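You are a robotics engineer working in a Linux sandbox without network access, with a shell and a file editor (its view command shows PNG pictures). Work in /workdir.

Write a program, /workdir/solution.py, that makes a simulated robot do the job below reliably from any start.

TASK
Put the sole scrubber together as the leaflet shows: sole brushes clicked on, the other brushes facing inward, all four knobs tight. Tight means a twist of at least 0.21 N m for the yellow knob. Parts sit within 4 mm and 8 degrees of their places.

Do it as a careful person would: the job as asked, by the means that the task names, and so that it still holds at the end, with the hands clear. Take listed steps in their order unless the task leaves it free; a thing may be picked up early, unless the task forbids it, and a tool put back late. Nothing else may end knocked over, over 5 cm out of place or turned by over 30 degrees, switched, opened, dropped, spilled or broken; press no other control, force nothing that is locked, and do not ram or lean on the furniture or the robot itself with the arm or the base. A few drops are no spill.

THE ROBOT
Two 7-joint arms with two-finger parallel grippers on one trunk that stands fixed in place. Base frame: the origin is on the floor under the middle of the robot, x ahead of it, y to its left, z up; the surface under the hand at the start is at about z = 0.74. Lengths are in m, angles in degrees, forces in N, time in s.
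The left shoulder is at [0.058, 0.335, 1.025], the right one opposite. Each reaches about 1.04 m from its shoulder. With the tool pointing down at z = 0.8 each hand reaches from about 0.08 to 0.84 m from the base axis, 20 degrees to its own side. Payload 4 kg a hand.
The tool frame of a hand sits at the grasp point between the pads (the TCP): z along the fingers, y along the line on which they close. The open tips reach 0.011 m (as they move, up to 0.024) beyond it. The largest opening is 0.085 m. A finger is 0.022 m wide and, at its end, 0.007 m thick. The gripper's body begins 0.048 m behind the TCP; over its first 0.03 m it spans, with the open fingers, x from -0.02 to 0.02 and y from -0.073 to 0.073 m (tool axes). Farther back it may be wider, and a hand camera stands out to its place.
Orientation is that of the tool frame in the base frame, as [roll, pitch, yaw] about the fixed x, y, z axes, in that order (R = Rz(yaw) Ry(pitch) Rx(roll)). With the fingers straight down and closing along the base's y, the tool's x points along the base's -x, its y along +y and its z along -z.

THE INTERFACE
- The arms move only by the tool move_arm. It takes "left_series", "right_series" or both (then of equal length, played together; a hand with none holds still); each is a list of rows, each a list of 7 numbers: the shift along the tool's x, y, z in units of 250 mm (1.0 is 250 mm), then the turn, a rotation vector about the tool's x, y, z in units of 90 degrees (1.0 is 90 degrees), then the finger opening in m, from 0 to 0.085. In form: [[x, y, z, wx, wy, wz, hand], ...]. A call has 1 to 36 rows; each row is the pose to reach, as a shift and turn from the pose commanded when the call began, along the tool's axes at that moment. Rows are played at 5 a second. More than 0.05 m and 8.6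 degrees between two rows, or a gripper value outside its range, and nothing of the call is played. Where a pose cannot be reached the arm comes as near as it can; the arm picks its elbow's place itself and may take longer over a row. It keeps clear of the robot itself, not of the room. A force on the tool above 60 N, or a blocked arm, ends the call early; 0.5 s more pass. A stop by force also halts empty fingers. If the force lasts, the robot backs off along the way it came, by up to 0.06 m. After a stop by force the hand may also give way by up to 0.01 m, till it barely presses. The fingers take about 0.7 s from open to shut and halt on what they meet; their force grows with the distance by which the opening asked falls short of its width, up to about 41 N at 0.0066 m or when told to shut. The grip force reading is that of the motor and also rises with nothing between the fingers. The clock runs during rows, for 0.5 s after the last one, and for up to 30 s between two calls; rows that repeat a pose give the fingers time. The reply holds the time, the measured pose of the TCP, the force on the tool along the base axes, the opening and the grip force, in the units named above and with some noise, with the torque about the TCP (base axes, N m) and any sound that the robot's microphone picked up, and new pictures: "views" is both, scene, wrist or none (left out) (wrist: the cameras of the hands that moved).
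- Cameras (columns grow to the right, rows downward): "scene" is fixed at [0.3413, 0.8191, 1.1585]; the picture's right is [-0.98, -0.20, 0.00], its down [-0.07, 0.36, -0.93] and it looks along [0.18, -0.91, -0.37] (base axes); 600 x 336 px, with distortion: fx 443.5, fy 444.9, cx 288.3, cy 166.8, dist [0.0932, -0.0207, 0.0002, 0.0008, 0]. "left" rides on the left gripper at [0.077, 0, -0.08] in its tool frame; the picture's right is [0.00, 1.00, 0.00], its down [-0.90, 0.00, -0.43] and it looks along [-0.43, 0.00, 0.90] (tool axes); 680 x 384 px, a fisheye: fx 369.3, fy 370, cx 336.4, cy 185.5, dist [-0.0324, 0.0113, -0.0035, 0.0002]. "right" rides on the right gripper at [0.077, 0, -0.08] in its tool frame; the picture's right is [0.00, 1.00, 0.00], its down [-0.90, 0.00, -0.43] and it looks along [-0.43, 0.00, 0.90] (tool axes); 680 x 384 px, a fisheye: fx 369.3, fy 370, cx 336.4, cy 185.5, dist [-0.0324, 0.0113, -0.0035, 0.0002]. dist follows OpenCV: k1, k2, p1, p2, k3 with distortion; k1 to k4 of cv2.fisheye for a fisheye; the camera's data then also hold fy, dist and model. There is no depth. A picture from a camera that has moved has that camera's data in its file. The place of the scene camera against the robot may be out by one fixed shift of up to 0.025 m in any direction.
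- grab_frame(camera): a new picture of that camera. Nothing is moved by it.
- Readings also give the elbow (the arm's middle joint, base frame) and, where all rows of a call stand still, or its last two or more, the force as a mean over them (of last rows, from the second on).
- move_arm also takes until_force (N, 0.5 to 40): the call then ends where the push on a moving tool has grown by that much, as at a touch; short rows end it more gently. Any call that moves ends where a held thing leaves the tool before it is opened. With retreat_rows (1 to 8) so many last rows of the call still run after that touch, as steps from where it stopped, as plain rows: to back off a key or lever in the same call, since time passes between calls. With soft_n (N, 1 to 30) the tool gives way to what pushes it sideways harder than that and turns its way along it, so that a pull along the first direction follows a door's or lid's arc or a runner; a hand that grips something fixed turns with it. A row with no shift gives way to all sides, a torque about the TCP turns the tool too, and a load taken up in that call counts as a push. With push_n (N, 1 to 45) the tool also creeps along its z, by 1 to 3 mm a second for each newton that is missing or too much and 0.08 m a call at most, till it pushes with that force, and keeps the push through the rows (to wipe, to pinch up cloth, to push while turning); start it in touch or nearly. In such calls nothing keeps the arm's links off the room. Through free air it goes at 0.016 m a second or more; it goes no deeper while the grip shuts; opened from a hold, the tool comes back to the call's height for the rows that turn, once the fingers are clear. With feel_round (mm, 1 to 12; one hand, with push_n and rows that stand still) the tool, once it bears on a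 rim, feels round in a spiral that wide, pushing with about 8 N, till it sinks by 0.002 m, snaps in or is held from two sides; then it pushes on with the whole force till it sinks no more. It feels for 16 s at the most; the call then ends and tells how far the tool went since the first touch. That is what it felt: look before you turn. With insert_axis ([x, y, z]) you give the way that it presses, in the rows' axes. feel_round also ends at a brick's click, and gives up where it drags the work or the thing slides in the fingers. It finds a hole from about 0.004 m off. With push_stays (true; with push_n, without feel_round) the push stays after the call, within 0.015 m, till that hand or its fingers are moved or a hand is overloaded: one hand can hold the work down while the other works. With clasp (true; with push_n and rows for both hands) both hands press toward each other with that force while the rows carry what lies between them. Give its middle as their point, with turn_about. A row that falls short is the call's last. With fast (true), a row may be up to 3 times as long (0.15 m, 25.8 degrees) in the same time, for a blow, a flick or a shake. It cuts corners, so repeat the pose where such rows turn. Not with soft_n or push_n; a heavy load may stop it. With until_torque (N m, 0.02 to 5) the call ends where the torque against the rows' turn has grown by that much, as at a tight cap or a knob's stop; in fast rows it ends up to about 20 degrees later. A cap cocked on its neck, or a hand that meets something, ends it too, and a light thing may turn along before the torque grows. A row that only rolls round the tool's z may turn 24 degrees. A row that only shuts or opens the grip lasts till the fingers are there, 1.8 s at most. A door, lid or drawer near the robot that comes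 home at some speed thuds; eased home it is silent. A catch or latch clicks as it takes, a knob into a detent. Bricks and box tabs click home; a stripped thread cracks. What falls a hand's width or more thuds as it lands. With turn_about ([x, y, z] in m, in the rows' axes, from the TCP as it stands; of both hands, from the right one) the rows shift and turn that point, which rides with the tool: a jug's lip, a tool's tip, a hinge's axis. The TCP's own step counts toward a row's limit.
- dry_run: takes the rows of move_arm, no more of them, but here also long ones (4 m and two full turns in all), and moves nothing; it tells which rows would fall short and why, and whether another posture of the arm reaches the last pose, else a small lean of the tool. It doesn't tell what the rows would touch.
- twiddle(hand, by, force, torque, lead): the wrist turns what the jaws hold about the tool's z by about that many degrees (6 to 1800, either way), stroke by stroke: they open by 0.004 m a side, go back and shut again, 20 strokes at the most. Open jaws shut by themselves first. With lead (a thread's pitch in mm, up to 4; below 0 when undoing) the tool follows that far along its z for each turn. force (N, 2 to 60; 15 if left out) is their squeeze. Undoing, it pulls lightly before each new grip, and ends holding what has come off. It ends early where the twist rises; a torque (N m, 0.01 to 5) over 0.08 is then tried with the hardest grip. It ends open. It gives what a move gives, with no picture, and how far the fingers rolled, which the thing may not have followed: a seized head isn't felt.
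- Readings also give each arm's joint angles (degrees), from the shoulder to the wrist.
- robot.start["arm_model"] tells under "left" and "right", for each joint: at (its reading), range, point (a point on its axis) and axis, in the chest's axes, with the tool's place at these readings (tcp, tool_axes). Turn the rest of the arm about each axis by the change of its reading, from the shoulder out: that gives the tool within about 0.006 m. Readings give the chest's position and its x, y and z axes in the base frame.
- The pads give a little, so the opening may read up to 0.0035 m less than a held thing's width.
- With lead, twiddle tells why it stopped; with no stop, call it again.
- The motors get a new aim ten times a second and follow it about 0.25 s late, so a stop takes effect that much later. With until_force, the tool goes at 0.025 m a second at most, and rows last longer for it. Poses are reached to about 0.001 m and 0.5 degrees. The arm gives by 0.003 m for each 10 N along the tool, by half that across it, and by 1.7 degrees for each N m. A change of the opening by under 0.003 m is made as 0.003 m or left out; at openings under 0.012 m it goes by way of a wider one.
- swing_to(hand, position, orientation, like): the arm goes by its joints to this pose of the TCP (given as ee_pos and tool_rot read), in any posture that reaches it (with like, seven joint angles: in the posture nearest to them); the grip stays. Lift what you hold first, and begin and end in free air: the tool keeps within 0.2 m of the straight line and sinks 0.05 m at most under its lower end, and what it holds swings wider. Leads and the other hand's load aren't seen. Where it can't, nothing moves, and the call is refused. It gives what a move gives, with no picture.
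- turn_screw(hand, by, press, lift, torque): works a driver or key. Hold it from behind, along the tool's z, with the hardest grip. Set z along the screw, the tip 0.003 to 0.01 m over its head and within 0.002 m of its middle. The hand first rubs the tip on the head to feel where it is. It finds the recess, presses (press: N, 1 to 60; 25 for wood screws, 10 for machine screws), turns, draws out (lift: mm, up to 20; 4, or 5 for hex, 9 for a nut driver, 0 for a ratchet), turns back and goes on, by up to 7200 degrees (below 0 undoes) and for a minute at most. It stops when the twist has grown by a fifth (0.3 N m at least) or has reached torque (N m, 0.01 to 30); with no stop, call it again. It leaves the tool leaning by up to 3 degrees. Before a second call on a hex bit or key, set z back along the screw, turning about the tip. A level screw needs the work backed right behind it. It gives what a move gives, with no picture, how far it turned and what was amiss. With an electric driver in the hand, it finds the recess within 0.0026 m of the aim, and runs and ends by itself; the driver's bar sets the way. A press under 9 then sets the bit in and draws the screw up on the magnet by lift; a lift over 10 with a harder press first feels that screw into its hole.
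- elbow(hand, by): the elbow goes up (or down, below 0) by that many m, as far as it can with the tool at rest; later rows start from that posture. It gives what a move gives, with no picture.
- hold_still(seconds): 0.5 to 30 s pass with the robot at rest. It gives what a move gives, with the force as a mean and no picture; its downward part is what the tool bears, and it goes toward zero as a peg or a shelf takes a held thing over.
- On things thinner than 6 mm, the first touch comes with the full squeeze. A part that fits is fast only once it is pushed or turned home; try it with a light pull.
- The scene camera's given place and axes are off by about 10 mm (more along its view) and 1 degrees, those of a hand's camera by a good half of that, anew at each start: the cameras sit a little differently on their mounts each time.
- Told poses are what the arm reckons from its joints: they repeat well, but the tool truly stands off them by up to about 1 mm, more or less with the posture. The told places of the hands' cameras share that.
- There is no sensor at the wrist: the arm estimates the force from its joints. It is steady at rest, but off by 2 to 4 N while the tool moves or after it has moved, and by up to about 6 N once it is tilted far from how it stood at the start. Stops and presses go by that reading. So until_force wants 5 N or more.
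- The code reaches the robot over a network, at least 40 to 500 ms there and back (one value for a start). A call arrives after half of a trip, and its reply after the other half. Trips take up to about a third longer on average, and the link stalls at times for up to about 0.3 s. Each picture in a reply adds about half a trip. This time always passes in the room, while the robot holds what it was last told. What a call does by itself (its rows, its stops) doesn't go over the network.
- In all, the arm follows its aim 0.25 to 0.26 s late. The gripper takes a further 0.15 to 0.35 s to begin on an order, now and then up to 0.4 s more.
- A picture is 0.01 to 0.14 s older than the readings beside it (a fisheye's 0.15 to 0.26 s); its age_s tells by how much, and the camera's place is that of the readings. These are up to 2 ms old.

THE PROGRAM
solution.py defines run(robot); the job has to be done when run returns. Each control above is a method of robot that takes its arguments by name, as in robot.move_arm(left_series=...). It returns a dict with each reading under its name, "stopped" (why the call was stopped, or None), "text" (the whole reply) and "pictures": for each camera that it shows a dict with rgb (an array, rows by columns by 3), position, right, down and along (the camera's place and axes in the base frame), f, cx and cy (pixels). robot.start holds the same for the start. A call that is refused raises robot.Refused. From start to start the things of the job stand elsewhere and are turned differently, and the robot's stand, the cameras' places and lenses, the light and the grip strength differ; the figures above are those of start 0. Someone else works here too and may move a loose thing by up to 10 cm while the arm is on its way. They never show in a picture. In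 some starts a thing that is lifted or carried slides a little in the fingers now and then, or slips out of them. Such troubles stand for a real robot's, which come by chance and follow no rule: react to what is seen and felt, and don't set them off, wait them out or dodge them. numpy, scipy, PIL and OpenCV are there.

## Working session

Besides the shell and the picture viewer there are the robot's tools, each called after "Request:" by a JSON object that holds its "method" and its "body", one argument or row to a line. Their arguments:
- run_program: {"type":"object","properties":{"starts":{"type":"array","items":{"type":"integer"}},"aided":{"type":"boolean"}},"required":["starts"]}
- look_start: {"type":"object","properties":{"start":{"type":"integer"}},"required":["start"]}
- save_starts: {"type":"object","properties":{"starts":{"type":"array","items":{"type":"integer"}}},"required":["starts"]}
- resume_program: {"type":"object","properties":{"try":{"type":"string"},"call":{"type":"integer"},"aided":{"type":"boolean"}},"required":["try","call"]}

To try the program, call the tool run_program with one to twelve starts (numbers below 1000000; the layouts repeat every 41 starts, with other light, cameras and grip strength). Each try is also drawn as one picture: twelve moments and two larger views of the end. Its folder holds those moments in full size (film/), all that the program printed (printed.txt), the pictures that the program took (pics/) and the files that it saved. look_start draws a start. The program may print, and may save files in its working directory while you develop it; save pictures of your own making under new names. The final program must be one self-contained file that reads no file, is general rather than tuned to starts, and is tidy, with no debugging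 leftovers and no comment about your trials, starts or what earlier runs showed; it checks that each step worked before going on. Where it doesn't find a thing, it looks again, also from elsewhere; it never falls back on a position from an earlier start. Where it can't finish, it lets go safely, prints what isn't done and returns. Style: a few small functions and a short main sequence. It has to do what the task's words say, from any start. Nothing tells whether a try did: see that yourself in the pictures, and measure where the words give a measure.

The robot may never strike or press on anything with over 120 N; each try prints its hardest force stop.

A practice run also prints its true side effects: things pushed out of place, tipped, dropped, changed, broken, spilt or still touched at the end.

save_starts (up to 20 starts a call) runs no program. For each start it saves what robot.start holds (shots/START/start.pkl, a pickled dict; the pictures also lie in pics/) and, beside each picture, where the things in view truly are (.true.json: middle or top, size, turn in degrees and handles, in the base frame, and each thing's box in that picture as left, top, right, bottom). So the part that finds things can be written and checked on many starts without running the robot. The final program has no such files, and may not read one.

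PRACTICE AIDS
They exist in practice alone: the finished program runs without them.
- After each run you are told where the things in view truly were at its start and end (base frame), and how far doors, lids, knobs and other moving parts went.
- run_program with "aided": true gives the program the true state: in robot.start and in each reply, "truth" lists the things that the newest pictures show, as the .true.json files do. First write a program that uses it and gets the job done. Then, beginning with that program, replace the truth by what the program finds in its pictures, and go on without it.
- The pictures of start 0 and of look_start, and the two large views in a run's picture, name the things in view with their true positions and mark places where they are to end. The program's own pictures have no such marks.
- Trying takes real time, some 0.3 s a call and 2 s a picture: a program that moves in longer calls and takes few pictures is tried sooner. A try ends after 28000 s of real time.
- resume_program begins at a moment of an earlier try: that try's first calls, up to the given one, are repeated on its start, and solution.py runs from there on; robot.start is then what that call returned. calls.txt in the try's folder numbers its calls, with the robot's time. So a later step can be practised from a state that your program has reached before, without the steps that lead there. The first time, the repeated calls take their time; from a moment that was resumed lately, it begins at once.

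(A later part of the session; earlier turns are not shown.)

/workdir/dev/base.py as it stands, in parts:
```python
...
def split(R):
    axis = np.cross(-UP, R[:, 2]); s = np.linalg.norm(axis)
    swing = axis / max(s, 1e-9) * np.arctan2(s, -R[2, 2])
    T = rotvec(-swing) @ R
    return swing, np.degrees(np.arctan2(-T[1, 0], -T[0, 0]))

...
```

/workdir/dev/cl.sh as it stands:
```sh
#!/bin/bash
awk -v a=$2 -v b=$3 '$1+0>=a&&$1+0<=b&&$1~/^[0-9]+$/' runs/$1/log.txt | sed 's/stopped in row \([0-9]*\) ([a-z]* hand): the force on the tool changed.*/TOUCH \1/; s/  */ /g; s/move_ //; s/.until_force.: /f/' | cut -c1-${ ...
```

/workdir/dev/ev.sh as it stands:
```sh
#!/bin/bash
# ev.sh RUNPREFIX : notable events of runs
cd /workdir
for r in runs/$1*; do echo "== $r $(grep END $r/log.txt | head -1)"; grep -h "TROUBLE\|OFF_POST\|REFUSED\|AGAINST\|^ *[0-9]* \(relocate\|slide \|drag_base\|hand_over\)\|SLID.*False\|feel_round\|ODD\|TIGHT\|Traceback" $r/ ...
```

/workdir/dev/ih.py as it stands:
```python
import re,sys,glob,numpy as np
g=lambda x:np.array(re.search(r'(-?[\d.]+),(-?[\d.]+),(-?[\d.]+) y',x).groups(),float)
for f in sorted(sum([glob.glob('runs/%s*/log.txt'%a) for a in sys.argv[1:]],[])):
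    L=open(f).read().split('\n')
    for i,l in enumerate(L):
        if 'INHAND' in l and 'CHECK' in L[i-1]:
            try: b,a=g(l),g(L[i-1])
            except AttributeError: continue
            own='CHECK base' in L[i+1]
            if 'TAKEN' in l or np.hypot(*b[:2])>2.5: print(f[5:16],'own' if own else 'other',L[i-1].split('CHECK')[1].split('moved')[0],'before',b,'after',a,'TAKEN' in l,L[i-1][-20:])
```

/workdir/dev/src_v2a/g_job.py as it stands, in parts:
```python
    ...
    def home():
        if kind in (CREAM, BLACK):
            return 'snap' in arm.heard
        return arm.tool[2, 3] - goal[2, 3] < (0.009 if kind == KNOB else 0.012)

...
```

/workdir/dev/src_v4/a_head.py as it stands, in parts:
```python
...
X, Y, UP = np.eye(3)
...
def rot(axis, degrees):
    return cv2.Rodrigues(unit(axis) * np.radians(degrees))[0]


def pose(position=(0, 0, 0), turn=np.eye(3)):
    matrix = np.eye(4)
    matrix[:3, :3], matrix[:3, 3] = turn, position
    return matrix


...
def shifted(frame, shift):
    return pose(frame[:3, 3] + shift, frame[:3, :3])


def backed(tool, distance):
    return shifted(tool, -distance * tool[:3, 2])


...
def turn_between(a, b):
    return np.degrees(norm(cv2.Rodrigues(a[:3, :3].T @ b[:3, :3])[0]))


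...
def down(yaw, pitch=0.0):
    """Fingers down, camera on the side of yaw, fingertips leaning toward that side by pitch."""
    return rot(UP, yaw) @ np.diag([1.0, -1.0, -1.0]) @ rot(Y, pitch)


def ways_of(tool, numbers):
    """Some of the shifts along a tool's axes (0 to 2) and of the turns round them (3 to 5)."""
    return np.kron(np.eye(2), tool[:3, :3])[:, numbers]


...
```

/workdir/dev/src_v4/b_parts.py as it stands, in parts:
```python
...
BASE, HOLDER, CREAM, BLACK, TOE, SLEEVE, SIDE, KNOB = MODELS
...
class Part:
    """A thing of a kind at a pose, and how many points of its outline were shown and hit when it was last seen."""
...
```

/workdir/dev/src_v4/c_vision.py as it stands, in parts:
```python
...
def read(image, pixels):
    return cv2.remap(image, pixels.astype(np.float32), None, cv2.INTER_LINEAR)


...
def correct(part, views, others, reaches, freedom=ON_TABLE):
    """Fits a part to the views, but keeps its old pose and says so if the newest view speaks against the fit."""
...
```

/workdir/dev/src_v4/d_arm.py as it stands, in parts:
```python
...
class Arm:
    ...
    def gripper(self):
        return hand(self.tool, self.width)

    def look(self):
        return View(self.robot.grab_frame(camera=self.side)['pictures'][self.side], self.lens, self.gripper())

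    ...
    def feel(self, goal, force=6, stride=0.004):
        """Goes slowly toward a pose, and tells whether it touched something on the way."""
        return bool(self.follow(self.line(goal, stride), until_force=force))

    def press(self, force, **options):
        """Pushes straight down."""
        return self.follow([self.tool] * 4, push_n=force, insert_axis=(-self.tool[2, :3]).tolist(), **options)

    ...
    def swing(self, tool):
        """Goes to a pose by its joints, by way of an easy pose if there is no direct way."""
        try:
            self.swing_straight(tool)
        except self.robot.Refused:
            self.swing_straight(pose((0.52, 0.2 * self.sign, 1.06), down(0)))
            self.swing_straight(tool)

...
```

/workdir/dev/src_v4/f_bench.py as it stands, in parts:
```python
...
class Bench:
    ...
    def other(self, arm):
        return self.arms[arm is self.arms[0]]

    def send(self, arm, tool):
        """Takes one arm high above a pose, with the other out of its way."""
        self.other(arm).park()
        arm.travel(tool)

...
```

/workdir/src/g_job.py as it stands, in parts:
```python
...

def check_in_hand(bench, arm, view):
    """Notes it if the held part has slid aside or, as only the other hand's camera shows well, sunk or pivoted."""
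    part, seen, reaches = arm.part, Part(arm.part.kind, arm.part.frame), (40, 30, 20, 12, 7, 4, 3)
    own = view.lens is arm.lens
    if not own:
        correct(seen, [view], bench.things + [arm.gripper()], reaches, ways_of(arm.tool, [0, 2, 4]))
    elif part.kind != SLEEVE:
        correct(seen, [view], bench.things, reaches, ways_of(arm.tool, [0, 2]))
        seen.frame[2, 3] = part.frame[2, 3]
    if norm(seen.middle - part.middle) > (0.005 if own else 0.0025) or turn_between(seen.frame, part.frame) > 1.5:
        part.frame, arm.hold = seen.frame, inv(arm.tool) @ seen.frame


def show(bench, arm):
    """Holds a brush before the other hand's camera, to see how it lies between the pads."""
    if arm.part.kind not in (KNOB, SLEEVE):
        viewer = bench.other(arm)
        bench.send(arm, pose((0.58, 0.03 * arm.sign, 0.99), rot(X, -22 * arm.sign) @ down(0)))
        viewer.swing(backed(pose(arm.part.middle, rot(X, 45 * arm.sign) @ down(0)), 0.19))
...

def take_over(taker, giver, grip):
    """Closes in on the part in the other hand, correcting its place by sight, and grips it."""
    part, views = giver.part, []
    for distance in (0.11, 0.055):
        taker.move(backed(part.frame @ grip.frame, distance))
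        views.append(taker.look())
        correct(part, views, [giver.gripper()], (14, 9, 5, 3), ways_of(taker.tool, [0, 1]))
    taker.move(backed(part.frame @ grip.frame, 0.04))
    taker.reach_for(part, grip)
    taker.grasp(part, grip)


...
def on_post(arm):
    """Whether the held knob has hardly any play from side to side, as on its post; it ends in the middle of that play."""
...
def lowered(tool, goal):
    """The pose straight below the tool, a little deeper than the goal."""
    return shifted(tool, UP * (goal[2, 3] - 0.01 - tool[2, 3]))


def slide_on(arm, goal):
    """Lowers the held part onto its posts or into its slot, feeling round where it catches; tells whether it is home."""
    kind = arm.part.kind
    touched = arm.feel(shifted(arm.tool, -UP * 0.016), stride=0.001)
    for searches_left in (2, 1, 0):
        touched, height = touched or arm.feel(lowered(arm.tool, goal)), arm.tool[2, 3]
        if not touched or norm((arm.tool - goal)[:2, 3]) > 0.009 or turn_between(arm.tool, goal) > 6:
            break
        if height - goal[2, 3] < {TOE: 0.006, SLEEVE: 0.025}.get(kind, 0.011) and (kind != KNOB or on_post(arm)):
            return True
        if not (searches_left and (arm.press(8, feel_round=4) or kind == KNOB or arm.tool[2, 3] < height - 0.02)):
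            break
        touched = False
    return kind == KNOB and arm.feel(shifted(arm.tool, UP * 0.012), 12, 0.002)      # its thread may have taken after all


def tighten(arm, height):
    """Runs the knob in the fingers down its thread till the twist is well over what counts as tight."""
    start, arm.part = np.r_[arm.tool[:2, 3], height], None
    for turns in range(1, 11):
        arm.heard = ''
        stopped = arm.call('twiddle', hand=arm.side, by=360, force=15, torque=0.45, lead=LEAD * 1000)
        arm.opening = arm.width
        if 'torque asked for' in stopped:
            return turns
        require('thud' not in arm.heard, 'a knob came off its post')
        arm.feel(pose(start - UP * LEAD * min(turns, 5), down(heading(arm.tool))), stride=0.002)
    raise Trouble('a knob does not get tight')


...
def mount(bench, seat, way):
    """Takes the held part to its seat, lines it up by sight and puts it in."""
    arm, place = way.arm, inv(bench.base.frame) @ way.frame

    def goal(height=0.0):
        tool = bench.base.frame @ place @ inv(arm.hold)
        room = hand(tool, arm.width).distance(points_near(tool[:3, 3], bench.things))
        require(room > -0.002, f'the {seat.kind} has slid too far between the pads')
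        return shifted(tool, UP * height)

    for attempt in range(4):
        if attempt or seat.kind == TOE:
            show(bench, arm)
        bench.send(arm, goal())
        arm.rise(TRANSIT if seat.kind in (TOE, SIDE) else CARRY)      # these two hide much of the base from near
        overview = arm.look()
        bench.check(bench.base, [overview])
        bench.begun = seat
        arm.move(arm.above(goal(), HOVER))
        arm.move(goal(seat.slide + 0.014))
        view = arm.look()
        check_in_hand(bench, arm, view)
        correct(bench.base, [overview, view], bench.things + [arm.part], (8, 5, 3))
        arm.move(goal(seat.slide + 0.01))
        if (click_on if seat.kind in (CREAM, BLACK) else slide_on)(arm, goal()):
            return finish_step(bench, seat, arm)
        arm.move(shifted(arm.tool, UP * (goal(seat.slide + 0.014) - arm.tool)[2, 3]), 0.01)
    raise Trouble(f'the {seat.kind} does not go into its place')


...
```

```bash
cd /workdir; dev/ev.sh 044 | cut -c1-1100; python3 dev/ih.py 044
```

```text
== runs/044_start49   1319 END real 1624 cpu 154
 137 CHECK black sole brush moved 0.0 -1.3,0.8,-0.4 y-1 t0 m0.13/97 AGAINST| 146 round30| 170 CHECK black sole brush moved 0.0 -0.8,0.1,-0.1 y0 t0 m0.12/94 AGAINST| 244 round8| 244 SLID toe brush False [-1.5 2.1 -0.7] turn 1.5| 290 round8| 290 SLID toe brush False [-2. 1.8 4.7] turn 1.0| 326 round8| 417 CHECK sleeve moved 0.0 24.2,-66.6,0.5 y0 t0 m0.00/12 AGAINST| 417 TROUBLE the sleeve is not where it was| 622 TROUBLE the sleeve slipped out of the fingers| ODD spacer sleeve [0.539, -0.105, 0.75] yaw -66.0 tilt 90| 723 relocate sleeve base| 768 CHECK sleeve moved 0.0 -0.2,1.8,0.0 y0 t0 m0.44/32 AGAINST| 778 REFUSED swing_to it found no way there; nothing moved| ODD spacer sleeve [0.428, 0.0, 0.75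] yaw 150.0 tilt 90| 903 relocate sleeve base| 1019 round8| 1066 round8| 1112 round8| 1123 round8| 1166 OFF_POST| 1177 round8
== runs/044_start50   1009 END real 1177 cpu 65
 ODD red toe brush [0.437, 0.102, 0.756] yaw 100.0 tilt 90| 236 hand_over left| 323 round8| 323 SLID toe brush False [ 0.3 -0.6 16.5] turn 1.4| 359 round8| 361 SLID toe brush False [-0.8 -8.2 -1.4] turn 8.4| 397 round8| 546 TROUBLE the sleeve slipped out of the fingers| 766 round8| 805 round8| 813 round8
== runs/044_start52    949 END real 1224 cpu 89
 64 drag_base| 247 round8| 442 round8| 463 round8| 469 relocate side brush base| 497 CHECK side brush moved 0.0 0.6,-0.3,0.8 y0 t-4 m0.38/151 AGAINST| 522 CHECK side brush moved 0.0 -17.6,48.8,0.0 y0 t-1 m0.00/193 AGAINST| 522 TROUBLE the side brush is not where it was| 694 round8| 708 round8| 709 SLID side brush False [-9.6 -8.1 40.9] turn 9.2| 750 round8| 840 OFF_POST| 851 round8
== runs/044_start53    948 END real 1196 cpu 118
 115 relocate knob base| 182 drag_base| 264 CHECK black sole brush moved 0.0 -2.6,-0.1,-0.0 y-0 t-1 m0.25/63 AGAINST| 348 round8| 410 CHECK sleeve moved 0.0 -35.9,54.6,0.5 y0 t0 m0.00/12 AGAINST| 410 TROUBLE the sleeve is not where it was| 692 round8| 737 round8| 778 OFF_POST| 795 round8
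== runs/044_start54    721 END real 903 cpu 32
 ODD red toe brush [0.595, 0.089, 0.757] yaw 7.0 tilt 92| 152 CHECK black sole brush moved 0.0 -2.1,-0.2,0.0 y-1 t0 m0.29/80 AGAINST| 221 hand_over right| 493 round8| 536 round8| 621 OFF_POST| 629 round8
== runs/044_start55   1003 END real 1221 cpu 86
 ODD red toe brush [0.583, 0.353, 0.758] yaw -108.0 tilt 92| 93 relocate knob base| 133 relocate sleeve base| 172 drag_base| 222 CHECK cream sole brush moved 0.0 0.2,-0.0,0.2 y0 t0 m0.28/80 AGAINST| 240 CHECK black sole brush moved 0.0 43.9,57.4,0.0 y7 t0 m0.00/97 AGAINST| 240 TROUBLE the black sole brush is not where it was| ODD red toe brush [0.583, 0.353, 0.758] yaw -108.0 tilt 92| 438 round30| 463 CHECK black sole brush moved 0.0 0.3,0.1,0.0 y0 t0 m0.33/43 AGAINST| 501 hand_over left| 569 round8| 654 round8| 730 round8| 771 round8| 810 round8| 891 OFF_POST| 900 round8
044_start49 other  toe brush  before [ 1.7 -0.4  2.8] after [0.9 0.2 1.2] True 1.2 y0 t0 m0.63/123 
044_start49 other  toe brush  before [1.8 0.  3.8] after [0.1 1.1 1. ] True .0 y0 t-0 m0.72/130 
044_start50 other  toe brush  before [ 0.4 -0.2 -0.3] after [-1.8  0.1  0.5] True ,0.5 y0 t0 m0.83/77 
044_start50 other  toe brush  before [-1.1 -0.4  1.1] after [ 2.2 -0.   0.2] True 0.2 y1 t-0 m0.97/89 
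044_start50 own  toe brush  before [-0.9 -1.4 -0.3] after [-1.3  8.5 -0.2] True .2 y0 t-1 m0.55/121 
044_start50 other  toe brush  before [-15.2   1.   -3.1] after [ 2.2 -0.4  0.7] True .7 y-0 t-0 m0.99/85 
044_start50 other  toe brush  before [ 6.7  0.1 -0.9] after [ 2.  -0.4  0.2] True 0.2 y0 t-0 m0.87/95 
044_start50 own  knob  before [-2.6  0.  -5.5] after [-1.9  0.1  1.2] False .2 y-0 t-1 m0.94/33 
044_start50 own  knob  before [-2.5  0.5 -0. ] after [-2.1  0.5  0.2] False 0.2 y-0 t0 m0.94/34 
044_start52 other  side brush  before [1.  0.3 0.7] after [0.1 0.  1.4] True .4 y-0 t1 m0.46/136 
044_start53 own  black sole brush  before [-2.6 -0.1 -0. ] after [-2.6 -0.1 -0. ] False t-1 m0.25/63 AGAINST
044_start53 other  toe brush  before [-2.5 -0.7 -1.4] after [-0.1  0.1  0.6] True .6 y-1 t-0 m0.99/86 
044_start53 own  knob  before [-2.9 -0.4  0.4] after [-2.5 -0.4  1.1] False 1.1 y-1 t0 m0.97/32 
044_start55 other  toe brush  before [-0.3 -1.8 -2.7] after [ 1.2 -0.9 -0.5] True .5 y1 t-2 m0.71/103 
044_start55 other  toe brush  before [ 1.4 -2.2 -0.3] after [-0.4 -1.6 -1.7] False 1.7 y2 t-1 m0.96/85 
```

```bash
cd /workdir && python3 dev/ih.py 03[4-9] 04 | grep " own " | python3 -c "
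import sys,re,numpy as np
for l in sys.stdin:
    b,a=[np.array(x.split(),float) for x in re.findall(r'\[([^\]]*)\]',l)[:2]]
    if np.hypot(*b[:2])>3.5 or ('True' in l and np.hypot(*(a-b)[:2])>5): print(' '.join(l.split())[:130])
"
```

```text
035_start17 own toe brush before [-1. 0.5 0. ] after [-1.4 -4.8 1.9] True .9 y-0 t-1 m0.46/83
041_start46 own knob before [ 1.2 -2. 8.7] after [ 8.6 -2.1 8.7] True .7 y-0 t-4 m0.68/34
041_start46 own knob before [ 7. -1.2 8.5] after [ 7. -1.2 8.5] False 8.5 y-1 t0 m0.79/33
041_start46 own knob before [ 7. -1.4 8.7] after [ 6.9 -1.4 8.7] False ,8.7 y1 t0 m0.76/33
041_start46 own knob before [ 6.7 -0.7 8. ] after [ 6.9 -0.7 8. ] False ,8.0 y0 t0 m0.79/33
044_start50 own toe brush before [-0.9 -1.4 -0.3] after [-1.3 8.5 -0.2] True .2 y0 t-1 m0.55/121
```

```bash
cd /workdir && python3 - <<'E'
p='src/g_job.py'; s=open(p).read()
old=s[s.index('def check_in_hand'):s.index('def take_over')]
new='''def check_in_hand(bench, arm, view):
    """Notes it if a view from the side shows that the held part has slid or pivoted between the pads."""
    part, seen = arm.part, Part(arm.part.kind, arm.part.frame)
    correct(seen, [view], bench.things + [arm.gripper()], (40, 30, 20, 12, 7, 4, 3), ways_of(arm.tool, [0, 2, 4]))
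    if norm(seen.middle - part.middle) > 0.0025 or turn_between(seen.frame, part.frame) > 1.5:
        part.frame, arm.hold = seen.frame, inv(arm.tool) @ seen.frame


def show(bench, arm):
    """Holds a brush before the other hand's camera, to see how it lies between the pads."""
    if arm.part.kind not in (KNOB, SLEEVE):
        viewer = bench.other(arm)
        bench.send(arm, pose((0.58, 0.03 * arm.sign, 0.99), rot(X, -22 * arm.sign) @ down(0)))
        viewer.swing(backed(pose(arm.part.middle, rot(X, 45 * arm.sign) @ down(0)), 0.19))
        check_in_hand(bench, arm, viewer.look())


'''
s=s.replace(old,new)
old=s[s.index('def slide_on'):s.index('def tighten')]
new='''def slide_on(arm, goal):
    """Lowers the held part onto its posts or into its slot, feeling round where it catches; tells whether it is home."""
    kind, hopeful = arm.part.kind, True
    touched = arm.feel(shifted(arm.tool, -UP * 0.016), stride=0.001)
    for searches_left in (2, 1, 0):
        touched, height = touched or arm.feel(lowered(arm.tool, goal)), arm.tool[2, 3]
        if not touched or norm((arm.tool - goal)[:2, 3]) > 0.009 or turn_between(arm.tool, goal) > 6:
            break
        if height - goal[2, 3] < {TOE: 0.006, SLEEVE: 0.025}.get(kind, 0.011) and (kind != KNOB or on_post(arm)):
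            return True
        if not (searches_left and hopeful):
            break
        touched, hopeful = False, arm.press(8, feel_round=4) or arm.tool[2, 3] < height - 0.002
    return kind == KNOB and arm.feel(shifted(arm.tool, UP * 0.012), 12, 0.002)      # a light pull: has its thread taken?


'''
s=s.replace(old,new)
old='''        view = arm.look()
        check_in_hand(bench, arm, view)
        correct(bench.base, [overview, view], bench.things + [arm.part], (8, 5, 3))
'''
new='''        correct(bench.base, [overview, arm.look()], bench.things + [arm.part], (8, 5, 3))
'''
assert old in s
s=s.replace(old,new)
open(p,'w').write(s)
E
dev/cl.sh 044_start49 228 335 150 | grep "f6\|push_n\|SLID\|CHECK base\|SEATED\|INHAND" | sed 's/J \[[^]]*\]//; s/{.push_n.: 8, .feel_round.: 4}/ROUND/' | cut -c1-120; dev/cl.sh 044_start52 675 712 150 | grep "f6\|push_n\|SLID\|CHECK\|SEATED\|INHAND" | sed 's/J \[[^]]*\]//; s/{.push_n.: 8, .feel_round.: 4}/ROUND/' | cut -c1-120
```

```text
 244 #108 r ROUND [0.7049, 0.0224, 0.8372] [-180, -20, 81] w 0.0318 F [-8, -5, 11]  ['the right tool went sinc
 244 SLID toe brush False [-1.5 2.1 -0.7] turn 1.5
 255 INHAND before 1.7,-0.4,2.8 y1 t1 m0.95/105 TAKEN
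 264 CHECK base moved 0.2 1.7,0.7,0.0 y1 t0 m0.86/180 
 267 INHAND before -0.5,-0.2,4.7 y-0 t0 m0.95/105 
 267 CHECK base moved 0.2 1.6,0.5,0.0 y1 t0 m0.89/125 
 271 #123 r {f6} [0.7054, 0.0218, 0.8646] [-180, -18, 83] w 0.0318 F [-2, 1, 2]  TOUCH 12
 290 #124 r ROUND [0.7045, 0.0235, 0.8446] [180, -17, 83] w 0.0318 F [-6, -12, 13]  ['the right tool went sinc
 290 SLID toe brush False [-2. 1.8 4.7] turn 1.0
 301 INHAND before 1.8,0.0,3.8 y0 t-1 m0.95/105 TAKEN
 310 CHECK base moved 0.4 1.8,0.8,0.0 y1 t0 m0.86/179 
 313 INHAND before -0.8,0.2,0.8 y1 t0 m0.95/105 
 313 CHECK base moved 0.4 1.7,0.4,0.0 y1 t0 m0.89/123 
 319 #139 r {f6} [0.7072, 0.0215, 0.8656] [180, -19, 83] w 0.0318 F [-2, 0, 1]  TOUCH 16
 326 #140 r ROUND [0.7041, 0.0213, 0.8439] [180, -19, 82] w 0.0318 F [-2, 0, 2]  stopped in row 4 (right hand)
 328 #141 r {f6} [0.7044, 0.0217, 0.8439] [180, -19, 83] w 0.0318 F [-2, 1, 4]  TOUCH 3
 328 SLID toe brush True [-2.2 -0. 0.7] turn 0.4
 331 SEATED toe brush miss 1.8 -0.2,0.6,0.5 y0 t0 m0.91/104
 677 CHECK side brush moved 2.5 -0.6,0.6,-1.5 y0 t-1 m0.57/114 
 677 INHAND before -0.6,0.6,1.0 y0 t-1 m0.93/192 
 677 CHECK base moved 0.9 1.6,-0.2,0.0 y-1 t0 m0.82/22 
 682 #326 r {f6} [0.6538, 0.0789, 0.878] [180, 10, 171] w 0.05 F [2, -2, 4]  
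 684 #327 r {f6} [0.6537, 0.0787, 0.878] [180, 10, 171] w 0.05 F [1, -2, 0]  TOUCH 3
 694 #328 r ROUND [0.6477, 0.0747, 0.8724] [178, 12, 167] w 0.05 F [1, 0, 1]  stopped in row 4 (right hand): 
 695 #329 r {f6} [0.6477, 0.0749, 0.8723] [178, 12, 167] w 0.05 F [0, 0, 1]  TOUCH 3
 708 #330 r ROUND [0.6439, 0.0706, 0.8678] [176, 15, 164] w 0.05 F [2, 0, 1]  stopped in row 4 (right hand): 
 709 #331 r {f6} [0.6438, 0.0706, 0.8676] [176, 15, 164] w 0.05 F [2, 0, 0]  TOUCH 3
 709 SLID side brush False [-9.6 -8.1 40.9] turn 9.2
```

```bash
cd /workdir && sed -i 's/or arm.tool\[2, 3\] < height - 0.002$/or arm.tool[2, 3] < height - 0.005/' src/g_job.py && grep -n "hopeful" src/g_job.py && ./make.sh dev "QUICK[0]=True; ATTEMPTS=8"
```

```text
213:    kind, hopeful = arm.part.kind, True
221:        if not (searches_left and hopeful):
223:        touched, hopeful = False, arm.press(8, feel_round=4) or arm.tool[2, 3] < height - 0.005
1689 solution.py
```

Request:
{"method": "run_program", "body": {
  "starts": [56,58,59,60,61,62,64,65],
  "aided": true
}}

```text
start 56: the program ran to its end; ended at 1779 s after 744 calls; force stops 0; side effects: none; picture: runs/045_start56/film.png
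truly, at the start (base frame, m): scrubber base middle [0.668, -0.073, 0.792], turned -100.0 degrees; red toe brush middle [0.494, 0.242, 0.756], turned -90.0 degrees; blue side brush middle [0.658, -0.248, 0.76], turned -93.0 degrees; blue side brush middle [0.729, -0.392, 0.76], turned 25.0 degrees; spacer sleeve middle [0.594, 0.241, 0.759], turned -101.0 degrees; spacer sleeve middle [0.46, 0.057, 0.759], turned 127.0 degrees; spacer sleeve middle [0.455, -0.304, 0.759], turned 43.0 degrees; spacer sleeve middle [0.469, -0.355, 0.759], turned -73.0 degrees; black sole brush middle [0.677, 0.108, 0.758], turned -90.0 degrees; cream sole brush middle [0.699, 0.214, 0.758], turned -87.0 degrees; black sole brush middle [0.724, 0.162, 0.758], turned -85.0 degrees; yellow knob middle [0.475, -0.116, 0.75], turned 180.0 degrees; yellow knob middle [0.417, 0.218, 0.75], turned -55.0 degrees; yellow knob middle [0.502, -0.236, 0.75], turned 149.0 degrees; yellow knob middle [0.452, 0.001, 0.75], turned -135.0 degrees; red tape gun middle [0.597, 0.374, 0.769], turned 10.0 degrees
truly, at the end (base frame, m): scrubber base middle [0.623, -0.055, 0.792], turned -102.0 degrees; red toe brush middle [0.702, -0.073, 0.8], turned -102.0 degrees; blue side brush middle [0.594, -0.13, 0.813], turned 78.0 degrees; blue side brush middle [0.629, 0.026, 0.813], turned -102.0 degrees; spacer sleeve middle [0.683, 0.029, 0.774], turned -173.0 degrees; spacer sleeve middle [0.581, 0.051, 0.774], turned 115.0 degrees; spacer sleeve middle [0.54, -0.132, 0.773], turned -149.0 degrees; spacer sleeve middle [0.643, -0.155, 0.773], turned -114.0 degrees; black sole brush middle [0.601, -0.098, 0.772], turned -102.0 degrees; cream sole brush middle [0.612, -0.052, 0.772], turned -102.0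 degrees; black sole brush middle [0.622, -0.006, 0.772], turned -102.0 degrees; yellow knob middle [0.475, -0.116, 0.75], turned 180.0 degrees; yellow knob middle [0.581, 0.051, 0.85], turned -12.0 degrees; yellow knob middle [0.642, -0.155, 0.85], turned 107.0 degrees; yellow knob middle [0.54, -0.133, 0.85], turned 46.0 degrees; brown carton right bottom flap middle [0.508, 0.57, 0.744], turned to -0.0 degrees (shut 90.0, open 0.0)
truly, parts that move: brown carton right bottom flap turns from 90 (shut) to 0 (open) degrees: -0 at the start, -0 to -0 on the way, -0 at the end; brown carton back bottom flap turns from 90 (shut) to 0 (open) degrees: 0 at the start, 0 to 0 on the way, 0 at the end
the black sole brush is not where it was
the side brush slipped out of the fingers
the fingers met something by the knob
the fingers met something by the knob
the fingers met something by the knob
the fingers met something by the knob
the fingers met something by the knob
the fingers met something by the knob
Not done: knob

start 58: the program ran to its end; ended at 698 s after 349 calls; force stops 0; side effects: none; picture: runs/045_start58/film.png
truly, at the start (base frame, m): scrubber base middle [0.583, -0.08, 0.792], turned -94.0 degrees; red toe brush middle [0.554, 0.165, 0.786], turned -90.0 degrees; blue side brush middle [0.638, -0.258, 0.76], turned -88.0 degrees; blue side brush middle [0.763, -0.359, 0.76], turned 89.0 degrees; spacer sleeve middle [0.46, 0.235, 0.759], turned 167.0 degrees; spacer sleeve middle [0.51, -0.236, 0.759], turned 143.0 degrees; spacer sleeve middle [0.552, -0.352, 0.759], turned 25.0 degrees; spacer sleeve middle [0.63, -0.346, 0.759], turned 134.0 degrees; black sole brush middle [0.694, 0.096, 0.758], turned -94.0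 degrees; cream sole brush middle [0.763, 0.233, 0.758], turned -79.0 degrees; black sole brush middle [0.673, 0.161, 0.758], turned -87.0 degrees; yellow knob middle [0.488, 0.13, 0.75], turned 55.0 degrees; yellow knob middle [0.415, 0.022, 0.75], turned -57.0 degrees; yellow knob middle [0.428, -0.08, 0.75], turned 105.0 degrees; yellow knob middle [0.454, -0.246, 0.75], turned 26.0 degrees; lace spool middle [0.585, -0.54, 0.752], turned 90.0 degrees
truly, at the end (base frame, m): scrubber base middle [0.583, -0.08, 0.792], turned -94.0 degrees; red toe brush middle [0.664, -0.085, 0.8], turned -94.0 degrees; blue side brush middle [0.578, 0.001, 0.813], turned -94.0 degrees; blue side brush middle [0.566, -0.159, 0.813], turned 86.0 degrees; spacer sleeve middle [0.631, 0.011, 0.774], turned 74.0 degrees; spacer sleeve middle [0.513, -0.169, 0.773], turned -161.0 degrees; spacer sleeve middle [0.617, -0.176, 0.773], turned -8.0 degrees; spacer sleeve middle [0.527, 0.019, 0.773], turned 101.0 degrees; black sole brush middle [0.575, -0.032, 0.772], turned -95.0 degrees; cream sole brush middle [0.571, -0.079, 0.772], turned -94.0 degrees; black sole brush middle [0.568, -0.126, 0.772], turned -94.0 degrees; yellow knob middle [0.63, 0.011, 0.85], turned -4.0 degrees; yellow knob middle [0.616, -0.177, 0.85], turned 117.0 degrees; yellow knob middle [0.526, 0.018, 0.85], turned 176.0 degrees; yellow knob middle [0.513, -0.169, 0.85], turned -4.0 degrees; brown carton right bottom flap middle [0.508, 0.57, 0.744], turned to -0.0 degrees (shut 90.0, open 0.0)
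truly, parts that move: brown carton right bottom flap turns from 90 (shut) to 0 (open) degrees: -0 at the start, -0 to -0 on the way, -0 at the end; brown carton back wall turns from 90 (shut) to 0 (open) degrees: 178 at the start, 178 to 178 on the way, 178 at the end
The scrubber is together.

start 59: the program ran to its end; ended at 794 s after 391 calls; force stops 0; side effects: none; picture: runs/045_start59/film.png
truly, at the start (base frame, m): scrubber base middle [0.605, -0.088, 0.792], turned -88.0 degrees; red toe brush middle [0.413, 0.013, 0.756], turned -121.0 degrees; blue side brush middle [0.617, -0.254, 0.76], turned -87.0 degrees; blue side brush middle [0.663, -0.399, 0.76], turned -162.0 degrees; spacer sleeve middle [0.399, -0.191, 0.759], turned 17.0 degrees; spacer sleeve middle [0.467, 0.111, 0.759], turned 118.0 degrees; spacer sleeve middle [0.458, -0.172, 0.759], turned -67.0 degrees; spacer sleeve middle [0.471, -0.268, 0.759], turned -65.0 degrees; black sole brush middle [0.668, 0.086, 0.758], turned -102.0 degrees; cream sole brush middle [0.68, 0.246, 0.758], turned -96.0 degrees; black sole brush middle [0.655, 0.164, 0.758], turned -91.0 degrees; yellow knob middle [0.447, 0.177, 0.75], turned -178.0 degrees; yellow knob middle [0.396, 0.23, 0.75], turned -179.0 degrees; yellow knob middle [0.396, -0.284, 0.75], turned 166.0 degrees; yellow knob middle [0.453, -0.359, 0.75], turned 108.0 degrees; red tape gun middle [0.547, 0.374, 0.769], turned 10.0 degrees
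truly, at the end (base frame, m): scrubber base middle [0.604, -0.088, 0.792], turned -88.0 degrees; red toe brush middle [0.685, -0.084, 0.8], turned -88.0 degrees; blue side brush middle [0.59, -0.009, 0.813], turned -88.0 degrees; blue side brush middle [0.597, -0.168, 0.813], turned 92.0 degrees; spacer sleeve middle [0.641, 0.008, 0.774], turned -70.0 degrees; spacer sleeve middle [0.648, -0.18, 0.773], turned 60.0 degrees; spacer sleeve middle [0.537, 0.003, 0.773], turned -125.0 degrees; spacer sleeve middle [0.545, -0.184, 0.773], turned -123.0 degrees; black sole brush middle [0.595, -0.136, 0.772], turned -87.0 degrees; cream sole brush middle [0.592, -0.089, 0.772], turned -88.0 degrees; black sole brush middle [0.59, -0.042, 0.772], turned -87.0 degrees; yellow knob middle [0.64, 0.008, 0.85], turned 3.0 degrees; yellow knob middle [0.648, -0.18, 0.85], turned 2.0 degrees; yellow knob middle [0.537, 0.003, 0.85], turned 2.0 degrees; yellow knob middle [0.545, -0.185, 0.85], turned 122.0 degrees; brown carton right bottom flap middle [0.458, 0.57, 0.744], turned to -0.0 degrees (shut 90.0, open 0.0)
truly, parts that move: brown carton right bottom flap turns from 90 (shut) to 0 (open) degrees: -0 at the start, -0 to -0 on the way, -0 at the end; brown carton back bottom flap turns from 90 (shut) to 0 (open) degrees: 0 at the start, 0 to 0 on the way, 0 at the end
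The scrubber is together.

start 60: the program ran to its end; ended at 910 s after 391 calls; force stops 0; side effects: none; picture: runs/045_start60/film.png
truly, at the start (base frame, m): scrubber base middle [0.653, -0.068, 0.792], turned -87.0 degrees; red toe brush middle [0.604, 0.165, 0.786], turned -90.0 degrees; blue side brush middle [0.601, -0.253, 0.76], turned -82.0 degrees; blue side brush middle [0.592, -0.395, 0.76], turned -164.0 degrees; spacer sleeve middle [0.551, 0.197, 0.759], turned 114.0 degrees; spacer sleeve middle [0.54, 0.137, 0.759], turned 173.0 degrees; spacer sleeve middle [0.478, -0.231, 0.759], turned 96.0 degrees; spacer sleeve middle [0.49, -0.319, 0.759], turned -119.0 degrees; black sole brush middle [0.731, 0.095, 0.758], turned -89.0 degrees; cream sole brush middle [0.742, 0.245, 0.758], turned -84.0 degrees; black sole brush middle [0.742, 0.191, 0.758], turned -92.0 degrees; yellow knob middle [0.468, -0.083, 0.75], turned 17.0 degrees; yellow knob middle [0.547, 0.083, 0.75], turned 4.0 degrees; yellow knob middle [0.503, -0.15, 0.75], turned -10.0 degrees; yellow knob middle [0.734, -0.319, 0.75], turned -163.0 degrees; lace spool middle [0.635, -0.54, 0.752], turned 90.0 degrees
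truly, at the end (base frame, m): scrubber base middle [0.653, -0.068, 0.792], turned -87.0 degrees; red toe brush middle [0.737, -0.066, 0.8], turned -87.0 degrees; blue side brush middle [0.638, 0.011, 0.813], turned -87.0 degrees; blue side brush middle [0.645, -0.149, 0.813], turned 92.0 degrees; spacer sleeve middle [0.585, 0.023, 0.774], turned 91.0 degrees; spacer sleeve middle [0.689, 0.028, 0.774], turned -95.0 degrees; spacer sleeve middle [0.697, -0.16, 0.773], turned 9.0 degrees; spacer sleeve middle [0.594, -0.165, 0.773], turned -146.0 degrees; black sole brush middle [0.643, -0.116, 0.772], turned -87.0 degrees; cream sole brush middle [0.641, -0.069, 0.772], turned -87.0 degrees; black sole brush middle [0.639, -0.022, 0.772], turned -88.0 degrees; yellow knob middle [0.689, 0.027, 0.85], turned 63.0 degrees; yellow knob middle [0.697, -0.16, 0.85], turned 122.0 degrees; yellow knob middle [0.593, -0.165, 0.85], turned -177.0 degrees; yellow knob middle [0.585, 0.023, 0.85], turned -117.0 degrees; brown carton right bottom flap middle [0.558, 0.57, 0.744], turned to -0.0 degrees (shut 90.0, open 0.0)
truly, parts that move: brown carton right bottom flap turns from 90 (shut) to 0 (open) degrees: -0 at the start, -0 to -0 on the way, -0 at the end
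the sleeve is not where it was
The scrubber is together.

start 61: the program ran to its end; ended at 819 s after 346 calls; force stops 0; side effects: none; picture: runs/045_start61/film.png
truly, at the start (base frame, m): scrubber base middle [0.605, -0.021, 0.792], turned -91.0 degrees; red toe brush middle [0.504, 0.215, 0.786], turned -90.0 degrees; blue side brush middle [0.501, -0.183, 0.76], turned 90.0 degrees; blue side brush middle [0.594, -0.355, 0.76], turned 153.0 degrees; spacer sleeve middle [0.413, 0.231, 0.759], turned -34.0 degrees; spacer sleeve middle [0.41, 0.29, 0.759], turned 110.0 degrees; spacer sleeve middle [0.439, -0.097, 0.759], turned 77.0 degrees; spacer sleeve middle [0.56, -0.247, 0.759], turned 14.0 degrees; black sole brush middle [0.623, 0.143, 0.758], turned -97.0 degrees; cream sole brush middle [0.663, 0.272, 0.758], turned -78.0 degrees; black sole brush middle [0.64, 0.2, 0.758], turned -92.0 degrees; yellow knob middle [0.435, 0.001, 0.75], turned -32.0 degrees; yellow knob middle [0.386, 0.073, 0.75], turned 50.0 degrees; yellow knob middle [0.461, -0.325, 0.75], turned 69.0 degrees; yellow knob middle [0.455, -0.26, 0.75], turned -107.0 degrees; red tape gun middle [0.547, 0.424, 0.769], turned 10.0 degrees
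truly, at the end (base frame, m): scrubber base middle [0.605, -0.021, 0.792], turned -91.0 degrees; red toe brush middle [0.688, -0.022, 0.8], turned -92.0 degrees; blue side brush middle [0.595, 0.059, 0.813], turned -91.0 degrees; blue side brush middle [0.592, -0.101, 0.813], turned 89.0 degrees; spacer sleeve middle [0.647, 0.073, 0.773], turned -126.0 degrees; spacer sleeve middle [0.542, 0.074, 0.773], turned 139.0 degrees; spacer sleeve middle [0.643, -0.116, 0.774], turned -15.0 degrees; spacer sleeve middle [0.54, -0.114, 0.773], turned 163.0 degrees; black sole brush middle [0.592, -0.068, 0.772], turned -91.0 degrees; cream sole brush middle [0.593, -0.021, 0.772], turned -91.0 degrees; black sole brush middle [0.594, 0.026, 0.772], turned -91.0 degrees; yellow knob middle [0.647, 0.072, 0.85], turned -1.0 degrees; yellow knob middle [0.543, 0.074, 0.85], turned 120.0 degrees; yellow knob middle [0.643, -0.116, 0.85], turned 59.0 degrees; yellow knob middle [0.539, -0.114, 0.85], turned -121.0 degrees; short white post middle [0.515, -0.56, 0.764], turned 90.0 degrees
truly, parts that move: brown carton right bottom flap turns from 90 (shut) to 0 (open) degrees: -0 at the start, -0 to -0 on the way, -0 at the end
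The scrubber is together.

start 62: the program ran to its end; ended at 942 s after 418 calls; force stops 0; side effects: none; picture: runs/045_start62/film.png
truly, at the start (base frame, m): scrubber base middle [0.578, -0.07, 0.792], turned -90.0 degrees; red toe brush middle [0.504, 0.165, 0.786], turned -90.0 degrees; blue side brush middle [0.561, -0.296, 0.76], turned -155.0 degrees; blue side brush middle [0.784, -0.333, 0.76], turned 98.0 degrees; spacer sleeve middle [0.568, 0.141, 0.759], turned -27.0 degrees; spacer sleeve middle [0.411, 0.024, 0.759], turned -71.0 degrees; spacer sleeve middle [0.407, -0.259, 0.759], turned -143.0 degrees; spacer sleeve middle [0.747, -0.113, 0.759], turned -112.0 degrees; black sole brush middle [0.614, 0.073, 0.758], turned 90.0 degrees; cream sole brush middle [0.648, 0.224, 0.758], turned -88.0 degrees; black sole brush middle [0.699, 0.149, 0.758], turned -110.0 degrees; yellow knob middle [0.384, 0.083, 0.75], turned -152.0 degrees; yellow knob middle [0.45, 0.164, 0.75], turned -46.0 degrees; yellow knob middle [0.745, -0.197, 0.75], turned -93.0 degrees; yellow knob middle [0.397, -0.189, 0.75], turned -77.0 degrees; red tape gun middle [0.547, 0.374, 0.769], turned 10.0 degrees
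truly, at the end (base frame, m): scrubber base middle [0.578, -0.07, 0.792], turned -90.0 degrees; red toe brush middle [0.661, -0.069, 0.8], turned -90.0 degrees; blue side brush middle [0.566, 0.01, 0.813], turned -90.0 degrees; blue side brush middle [0.566, -0.15, 0.813], turned 90.0 degrees; spacer sleeve middle [0.514, 0.025, 0.773], turned -118.0 degrees; spacer sleeve middle [0.514, -0.164, 0.773], turned 54.0 degrees; spacer sleeve middle [0.618, -0.164, 0.773], turned 158.0 degrees; spacer sleeve middle [0.618, 0.025, 0.773], turned -110.0 degrees; black sole brush middle [0.566, -0.117, 0.772], turned 90.0 degrees; cream sole brush middle [0.566, -0.07, 0.772], turned -90.0 degrees; black sole brush middle [0.566, -0.023, 0.772], turned -90.0 degrees; yellow knob middle [0.514, -0.164, 0.85], turned 120.0 degrees; yellow knob middle [0.514, 0.024, 0.85], turned -120.0 degrees; yellow knob middle [0.618, -0.164, 0.85], turned -60.0 degrees; yellow knob middle [0.618, 0.024, 0.85], turned 0.0 degrees; brown carton right bottom flap middle [0.458, 0.57, 0.744], turned to -0.0 degrees (shut 90.0, open 0.0)
truly, parts that move: brown carton right bottom flap turns from 90 (shut) to 0 (open) degrees: -0 at the start, -0 to -0 on the way, -0 at the end; brown carton back bottom flap turns from 90 (shut) to 0 (open) degrees: 0 at the start, 0 to 0 on the way, 0 at the end; brown carton right wall turns from 90 (shut) to 0 (open) degrees: 2 at the start, 2 to 2 on the way, 2 at the end
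the fingers did not close on the sleeve as they should
The scrubber is together.

start 64: the program ran to its end; ended at 1117 s after 512 calls; force stops 0; side effects: none; picture: runs/045_start64/film.png
truly, at the start (base frame, m): scrubber base middle [0.681, -0.071, 0.792], turned -88.0 degrees; red toe brush middle [0.588, 0.211, 0.77], turned 112.0 degrees; blue side brush middle [0.779, -0.238, 0.76], turned -84.0 degrees; blue side brush middle [0.817, -0.369, 0.76], turned -164.0 degrees; spacer sleeve middle [0.598, 0.085, 0.759], turned -122.0 degrees; spacer sleeve middle [0.829, -0.044, 0.759], turned 63.0 degrees; spacer sleeve middle [0.476, 0.109, 0.759], turned 135.0 degrees; spacer sleeve middle [0.667, -0.222, 0.759], turned -171.0 degrees; black sole brush middle [0.732, 0.103, 0.758], turned -95.0 degrees; cream sole brush middle [0.709, 0.253, 0.758], turned -89.0 degrees; black sole brush middle [0.749, 0.187, 0.758], turned -86.0 degrees; yellow knob middle [0.527, 0.111, 0.75], turned -60.0 degrees; yellow knob middle [0.501, 0.197, 0.75], turned -61.0 degrees; yellow knob middle [0.514, 0.018, 0.75], turned 85.0 degrees; yellow knob middle [0.512, -0.205, 0.75], turned 88.0 degrees; red tape gun middle [0.647, 0.374, 0.769], turned 10.0 degrees
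truly, at the end (base frame, m): scrubber base middle [0.648, -0.056, 0.792], turned -92.0 degrees; red toe brush middle [0.729, -0.06, 0.8], turned -92.0 degrees; blue side brush middle [0.641, 0.024, 0.813], turned -92.0 degrees; blue side brush middle [0.634, -0.135, 0.813], turned 88.0 degrees; spacer sleeve middle [0.693, 0.037, 0.773], turned -39.0 degrees; spacer sleeve middle [0.581, -0.148, 0.773], turned -119.0 degrees; spacer sleeve middle [0.588, 0.041, 0.773], turned 44.0 degrees; spacer sleeve middle [0.685, -0.152, 0.773], turned 66.0 degrees; black sole brush middle [0.634, -0.103, 0.772], turned -93.0 degrees; cream sole brush middle [0.636, -0.056, 0.772], turned -92.0 degrees; black sole brush middle [0.638, -0.009, 0.772], turned -93.0 degrees; yellow knob middle [0.692, 0.036, 0.85], turned -123.0 degrees; yellow knob middle [0.588, 0.041, 0.85], turned -62.0 degrees; yellow knob middle [0.58, -0.147, 0.85], turned -62.0 degrees; yellow knob middle [0.684, -0.152, 0.85], turned -122.0 degrees; brown carton right bottom flap middle [0.558, 0.57, 0.744], turned to -0.0 degrees (shut 90.0, open 0.0)
truly, parts that move: brown carton right bottom flap turns from 90 (shut) to 0 (open) degrees: -0 at the start, -0 to -0 on the way, -0 at the end; brown carton back bottom flap turns from 90 (shut) to 0 (open) degrees: 0 at the start, 0 to 0 on the way, 0 at the end
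the cream sole brush is not where it was
The scrubber is together.

start 65: the program ran to its end; ended at 1066 s after 499 calls; force stops 0; side effects: none; picture: runs/045_start65/film.png
truly, at the start (base frame, m): scrubber base middle [0.578, -0.008, 0.792], turned -85.0 degrees; red toe brush middle [0.392, 0.039, 0.756], turned 174.0 degrees; blue side brush middle [0.668, -0.178, 0.76], turned -90.0 degrees; blue side brush middle [0.766, -0.277, 0.76], turned -77.0 degrees; spacer sleeve middle [0.498, 0.143, 0.759], turned -62.0 degrees; spacer sleeve middle [0.383, 0.254, 0.759], turned -153.0 degrees; spacer sleeve middle [0.383, -0.212, 0.759], turned 61.0 degrees; spacer sleeve middle [0.629, -0.343, 0.759], turned -105.0 degrees; black sole brush middle [0.647, 0.146, 0.758], turned -91.0 degrees; cream sole brush middle [0.622, 0.289, 0.758], turned 104.0 degrees; black sole brush middle [0.641, 0.206, 0.758], turned -82.0 degrees; yellow knob middle [0.43, 0.236, 0.75], turned -86.0 degrees; yellow knob middle [0.398, 0.131, 0.75], turned -88.0 degrees; yellow knob middle [0.471, -0.265, 0.75], turned -81.0 degrees; yellow knob middle [0.419, -0.087, 0.75], turned 89.0 degrees
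truly, at the end (base frame, m): scrubber base middle [0.578, -0.008, 0.792], turned -85.0 degrees; red toe brush middle [0.66, 0.0, 0.8], turned -85.0 degrees; blue side brush middle [0.572, -0.089, 0.813], turned 95.0 degrees; blue side brush middle [0.56, 0.071, 0.813], turned -85.0 degrees; spacer sleeve middle [0.61, 0.089, 0.773], turned -56.0 degrees; spacer sleeve middle [0.506, 0.081, 0.773], turned 152.0 degrees; spacer sleeve middle [0.522, -0.108, 0.774], turned 36.0 degrees; spacer sleeve middle [0.626, -0.099, 0.774], turned -161.0 degrees; black sole brush middle [0.562, 0.038, 0.772], turned -85.0 degrees; cream sole brush middle [0.566, -0.009, 0.772], turned 95.0 degrees; black sole brush middle [0.57, -0.056, 0.772], turned -85.0 degrees; yellow knob middle [0.609, 0.089, 0.85], turned -55.0 degrees; yellow knob middle [0.626, -0.098, 0.85], turned 124.0 degrees; yellow knob middle [0.522, -0.107, 0.85], turned 125.0 degrees; yellow knob middle [0.506, 0.08, 0.85], turned 65.0 degrees; short white post middle [0.515, -0.56, 0.764], turned 90.0 degrees
truly, parts that move: brown carton right bottom flap turns from 90 (shut) to 0 (open) degrees: -0 at the start, -0 to -0 on the way, -0 at the end; brown carton back bottom flap turns from 90 (shut) to 0 (open) degrees: 0 at the start, 0 to 0 on the way, 0 at the end
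the black sole brush slipped out of the fingers
The scrubber is together.
```

```bash
cd /workdir; grep -n "TROUBLE" runs/045_start56/log.txt | head -5; T=$(grep "TROUBLE the fingers met" runs/045_start56/log.txt | head -1 | awk '{print $1}'); dev/cl.sh 045_start56 $((T-25)) $T 230 | grep -v look; for T in $(grep "TROUBLE the fingers met" runs/045_start56/log.txt | awk '{print $1}' | tail -5); do dev/cl.sh 045_start56 $((T-2)) $T 200 | grep "f8" ; done
```

```text
142:   193 TROUBLE the black sole brush is not where it was
470:   662 TROUBLE the side brush slipped out of the fingers
755:  1087 TROUBLE the fingers met something by the knob
821:  1226 TROUBLE the fingers met something by the knob
885:  1362 TROUBLE the fingers met something by the knob
 1062 #486 l {f6} [0.5799, 0.0498, 0.8666] [-180, 0, -12] w 0.0283 F [1, 0, 1] J [23, -18, -4] TOUCH 3
 1064 #487 l {f6} [0.5799, 0.0498, 0.8666] [-180, 0, -12] w 0.0283 F [1, -1, 1] J [23, -18, -4] TOUCH 3
 1064 #488 l [0.5799, 0.0498, 0.8666] [-180, 0, -12] w 0.0283 F [1, -1, 0] J [23, -18, -4] 
 1064 ON_POST
 1064 SLID knob True [-1.1 -0.3 -1.2] turn 0.2
 1064 finish_step knob left
 1070 #489 twidd l {'by': 60} [0.5804, 0.05, 0.8663] [180, 0, -72] w 0.0423 F [0, -1, 1] J [0, 0, 44] ['fingers rolled: 60.0', 'strokes: 1']
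 1072 #490 l [0.5801, 0.0498, 0.892] [180, 0, -72] w 0.0423 F [0, -1, 1] J [0, 0, 44] 
 1072 STATE 490 fill
 1072 fill_next_seat real 1382 cpu 146
 1072 CHOSE knob [ 0.475 -0.117 0.75 ] left p0 left p0 cost 2.7
 1072 pick knob
 1073 #491 l [0.5802, 0.0505, 0.9521] [180, 0, -72] w 0.0423 F [0, 0, -1] J [0, 0, 44] 
 1078 #492 swing l [0.4753, -0.1173, 0.9518] [180, 0, 178] w 0.0423 F [1, 0, 0] J [2, -1, 136] 
 1078 CHECK knob moved 1.4 -0.5,-1.9,0.0 y-1 t0 m1.00/50 
 1080 #494 l [0.4743, -0.1176, 0.8783] [-180, 0, 179] w 0.0423 F [0, 0, 0] J [1, -1, 134] 
 1082 #495 l [0.4745, -0.1176, 0.8227] [-180, 0, 179] w 0.0423 F [0, -1, 0] J [2, -2, 135] 
 1082 CHECK knob moved 0.1 -0.6,-2.0,0.0 y-0 t0 m0.98/50 
 1083 #497 l [0.4748, -0.1179, 0.807] [180, 0, 180] w 0.0423 F [0, 1, 1] J [2, -2, 134] 
 1085 #498 l {f6} [0.4746, -0.1184, 0.776] [180, 0, 180] w 0.0423 F [-1, 0, 1] J [2, -2, 134] TOUCH 10
 1087 #499 l {f8} [0.4747, -0.1187, 0.7755] [-180, 1, 180] w 0.0423 F [-1, 0, 1] J [2, -1, 134] TOUCH 5
 1087 TROUBLE the fingers met something by the knob
 1087 free_hands
 1226 #549 l {f8} [0.475, -0.1187, 0.7756] [-180, 0, 180] w 0.0416 F [-2, 1, 2] J [1, 0, 133] TOUCH 5
 1362 #597 l {f8} [0.4749, -0.1186, 0.7758] [-180, 0, 180] w 0.0416 F [0, 0, 0] J [1, -1, 134] TOUCH 5
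 1497 #645 l {f8} [0.4746, -0.1181, 0.7755] [-180, 1, 180] w 0.0413 F [0, -1, 1] J [-3, 3, 131] TOUCH 5
 1633 #693 l {f8} [0.4755, -0.1197, 0.775] [-179, 1, 180] w 0.0416 F [0, 0, -1] J [1, -1, 133] TOUCH 6
 1769 #741 l {f8} [0.4762, -0.1192, 0.7749] [-179, 1, -179] w 0.0413 F [0, 0, -1] J [-2, 3, 130] TOUCH 6
```

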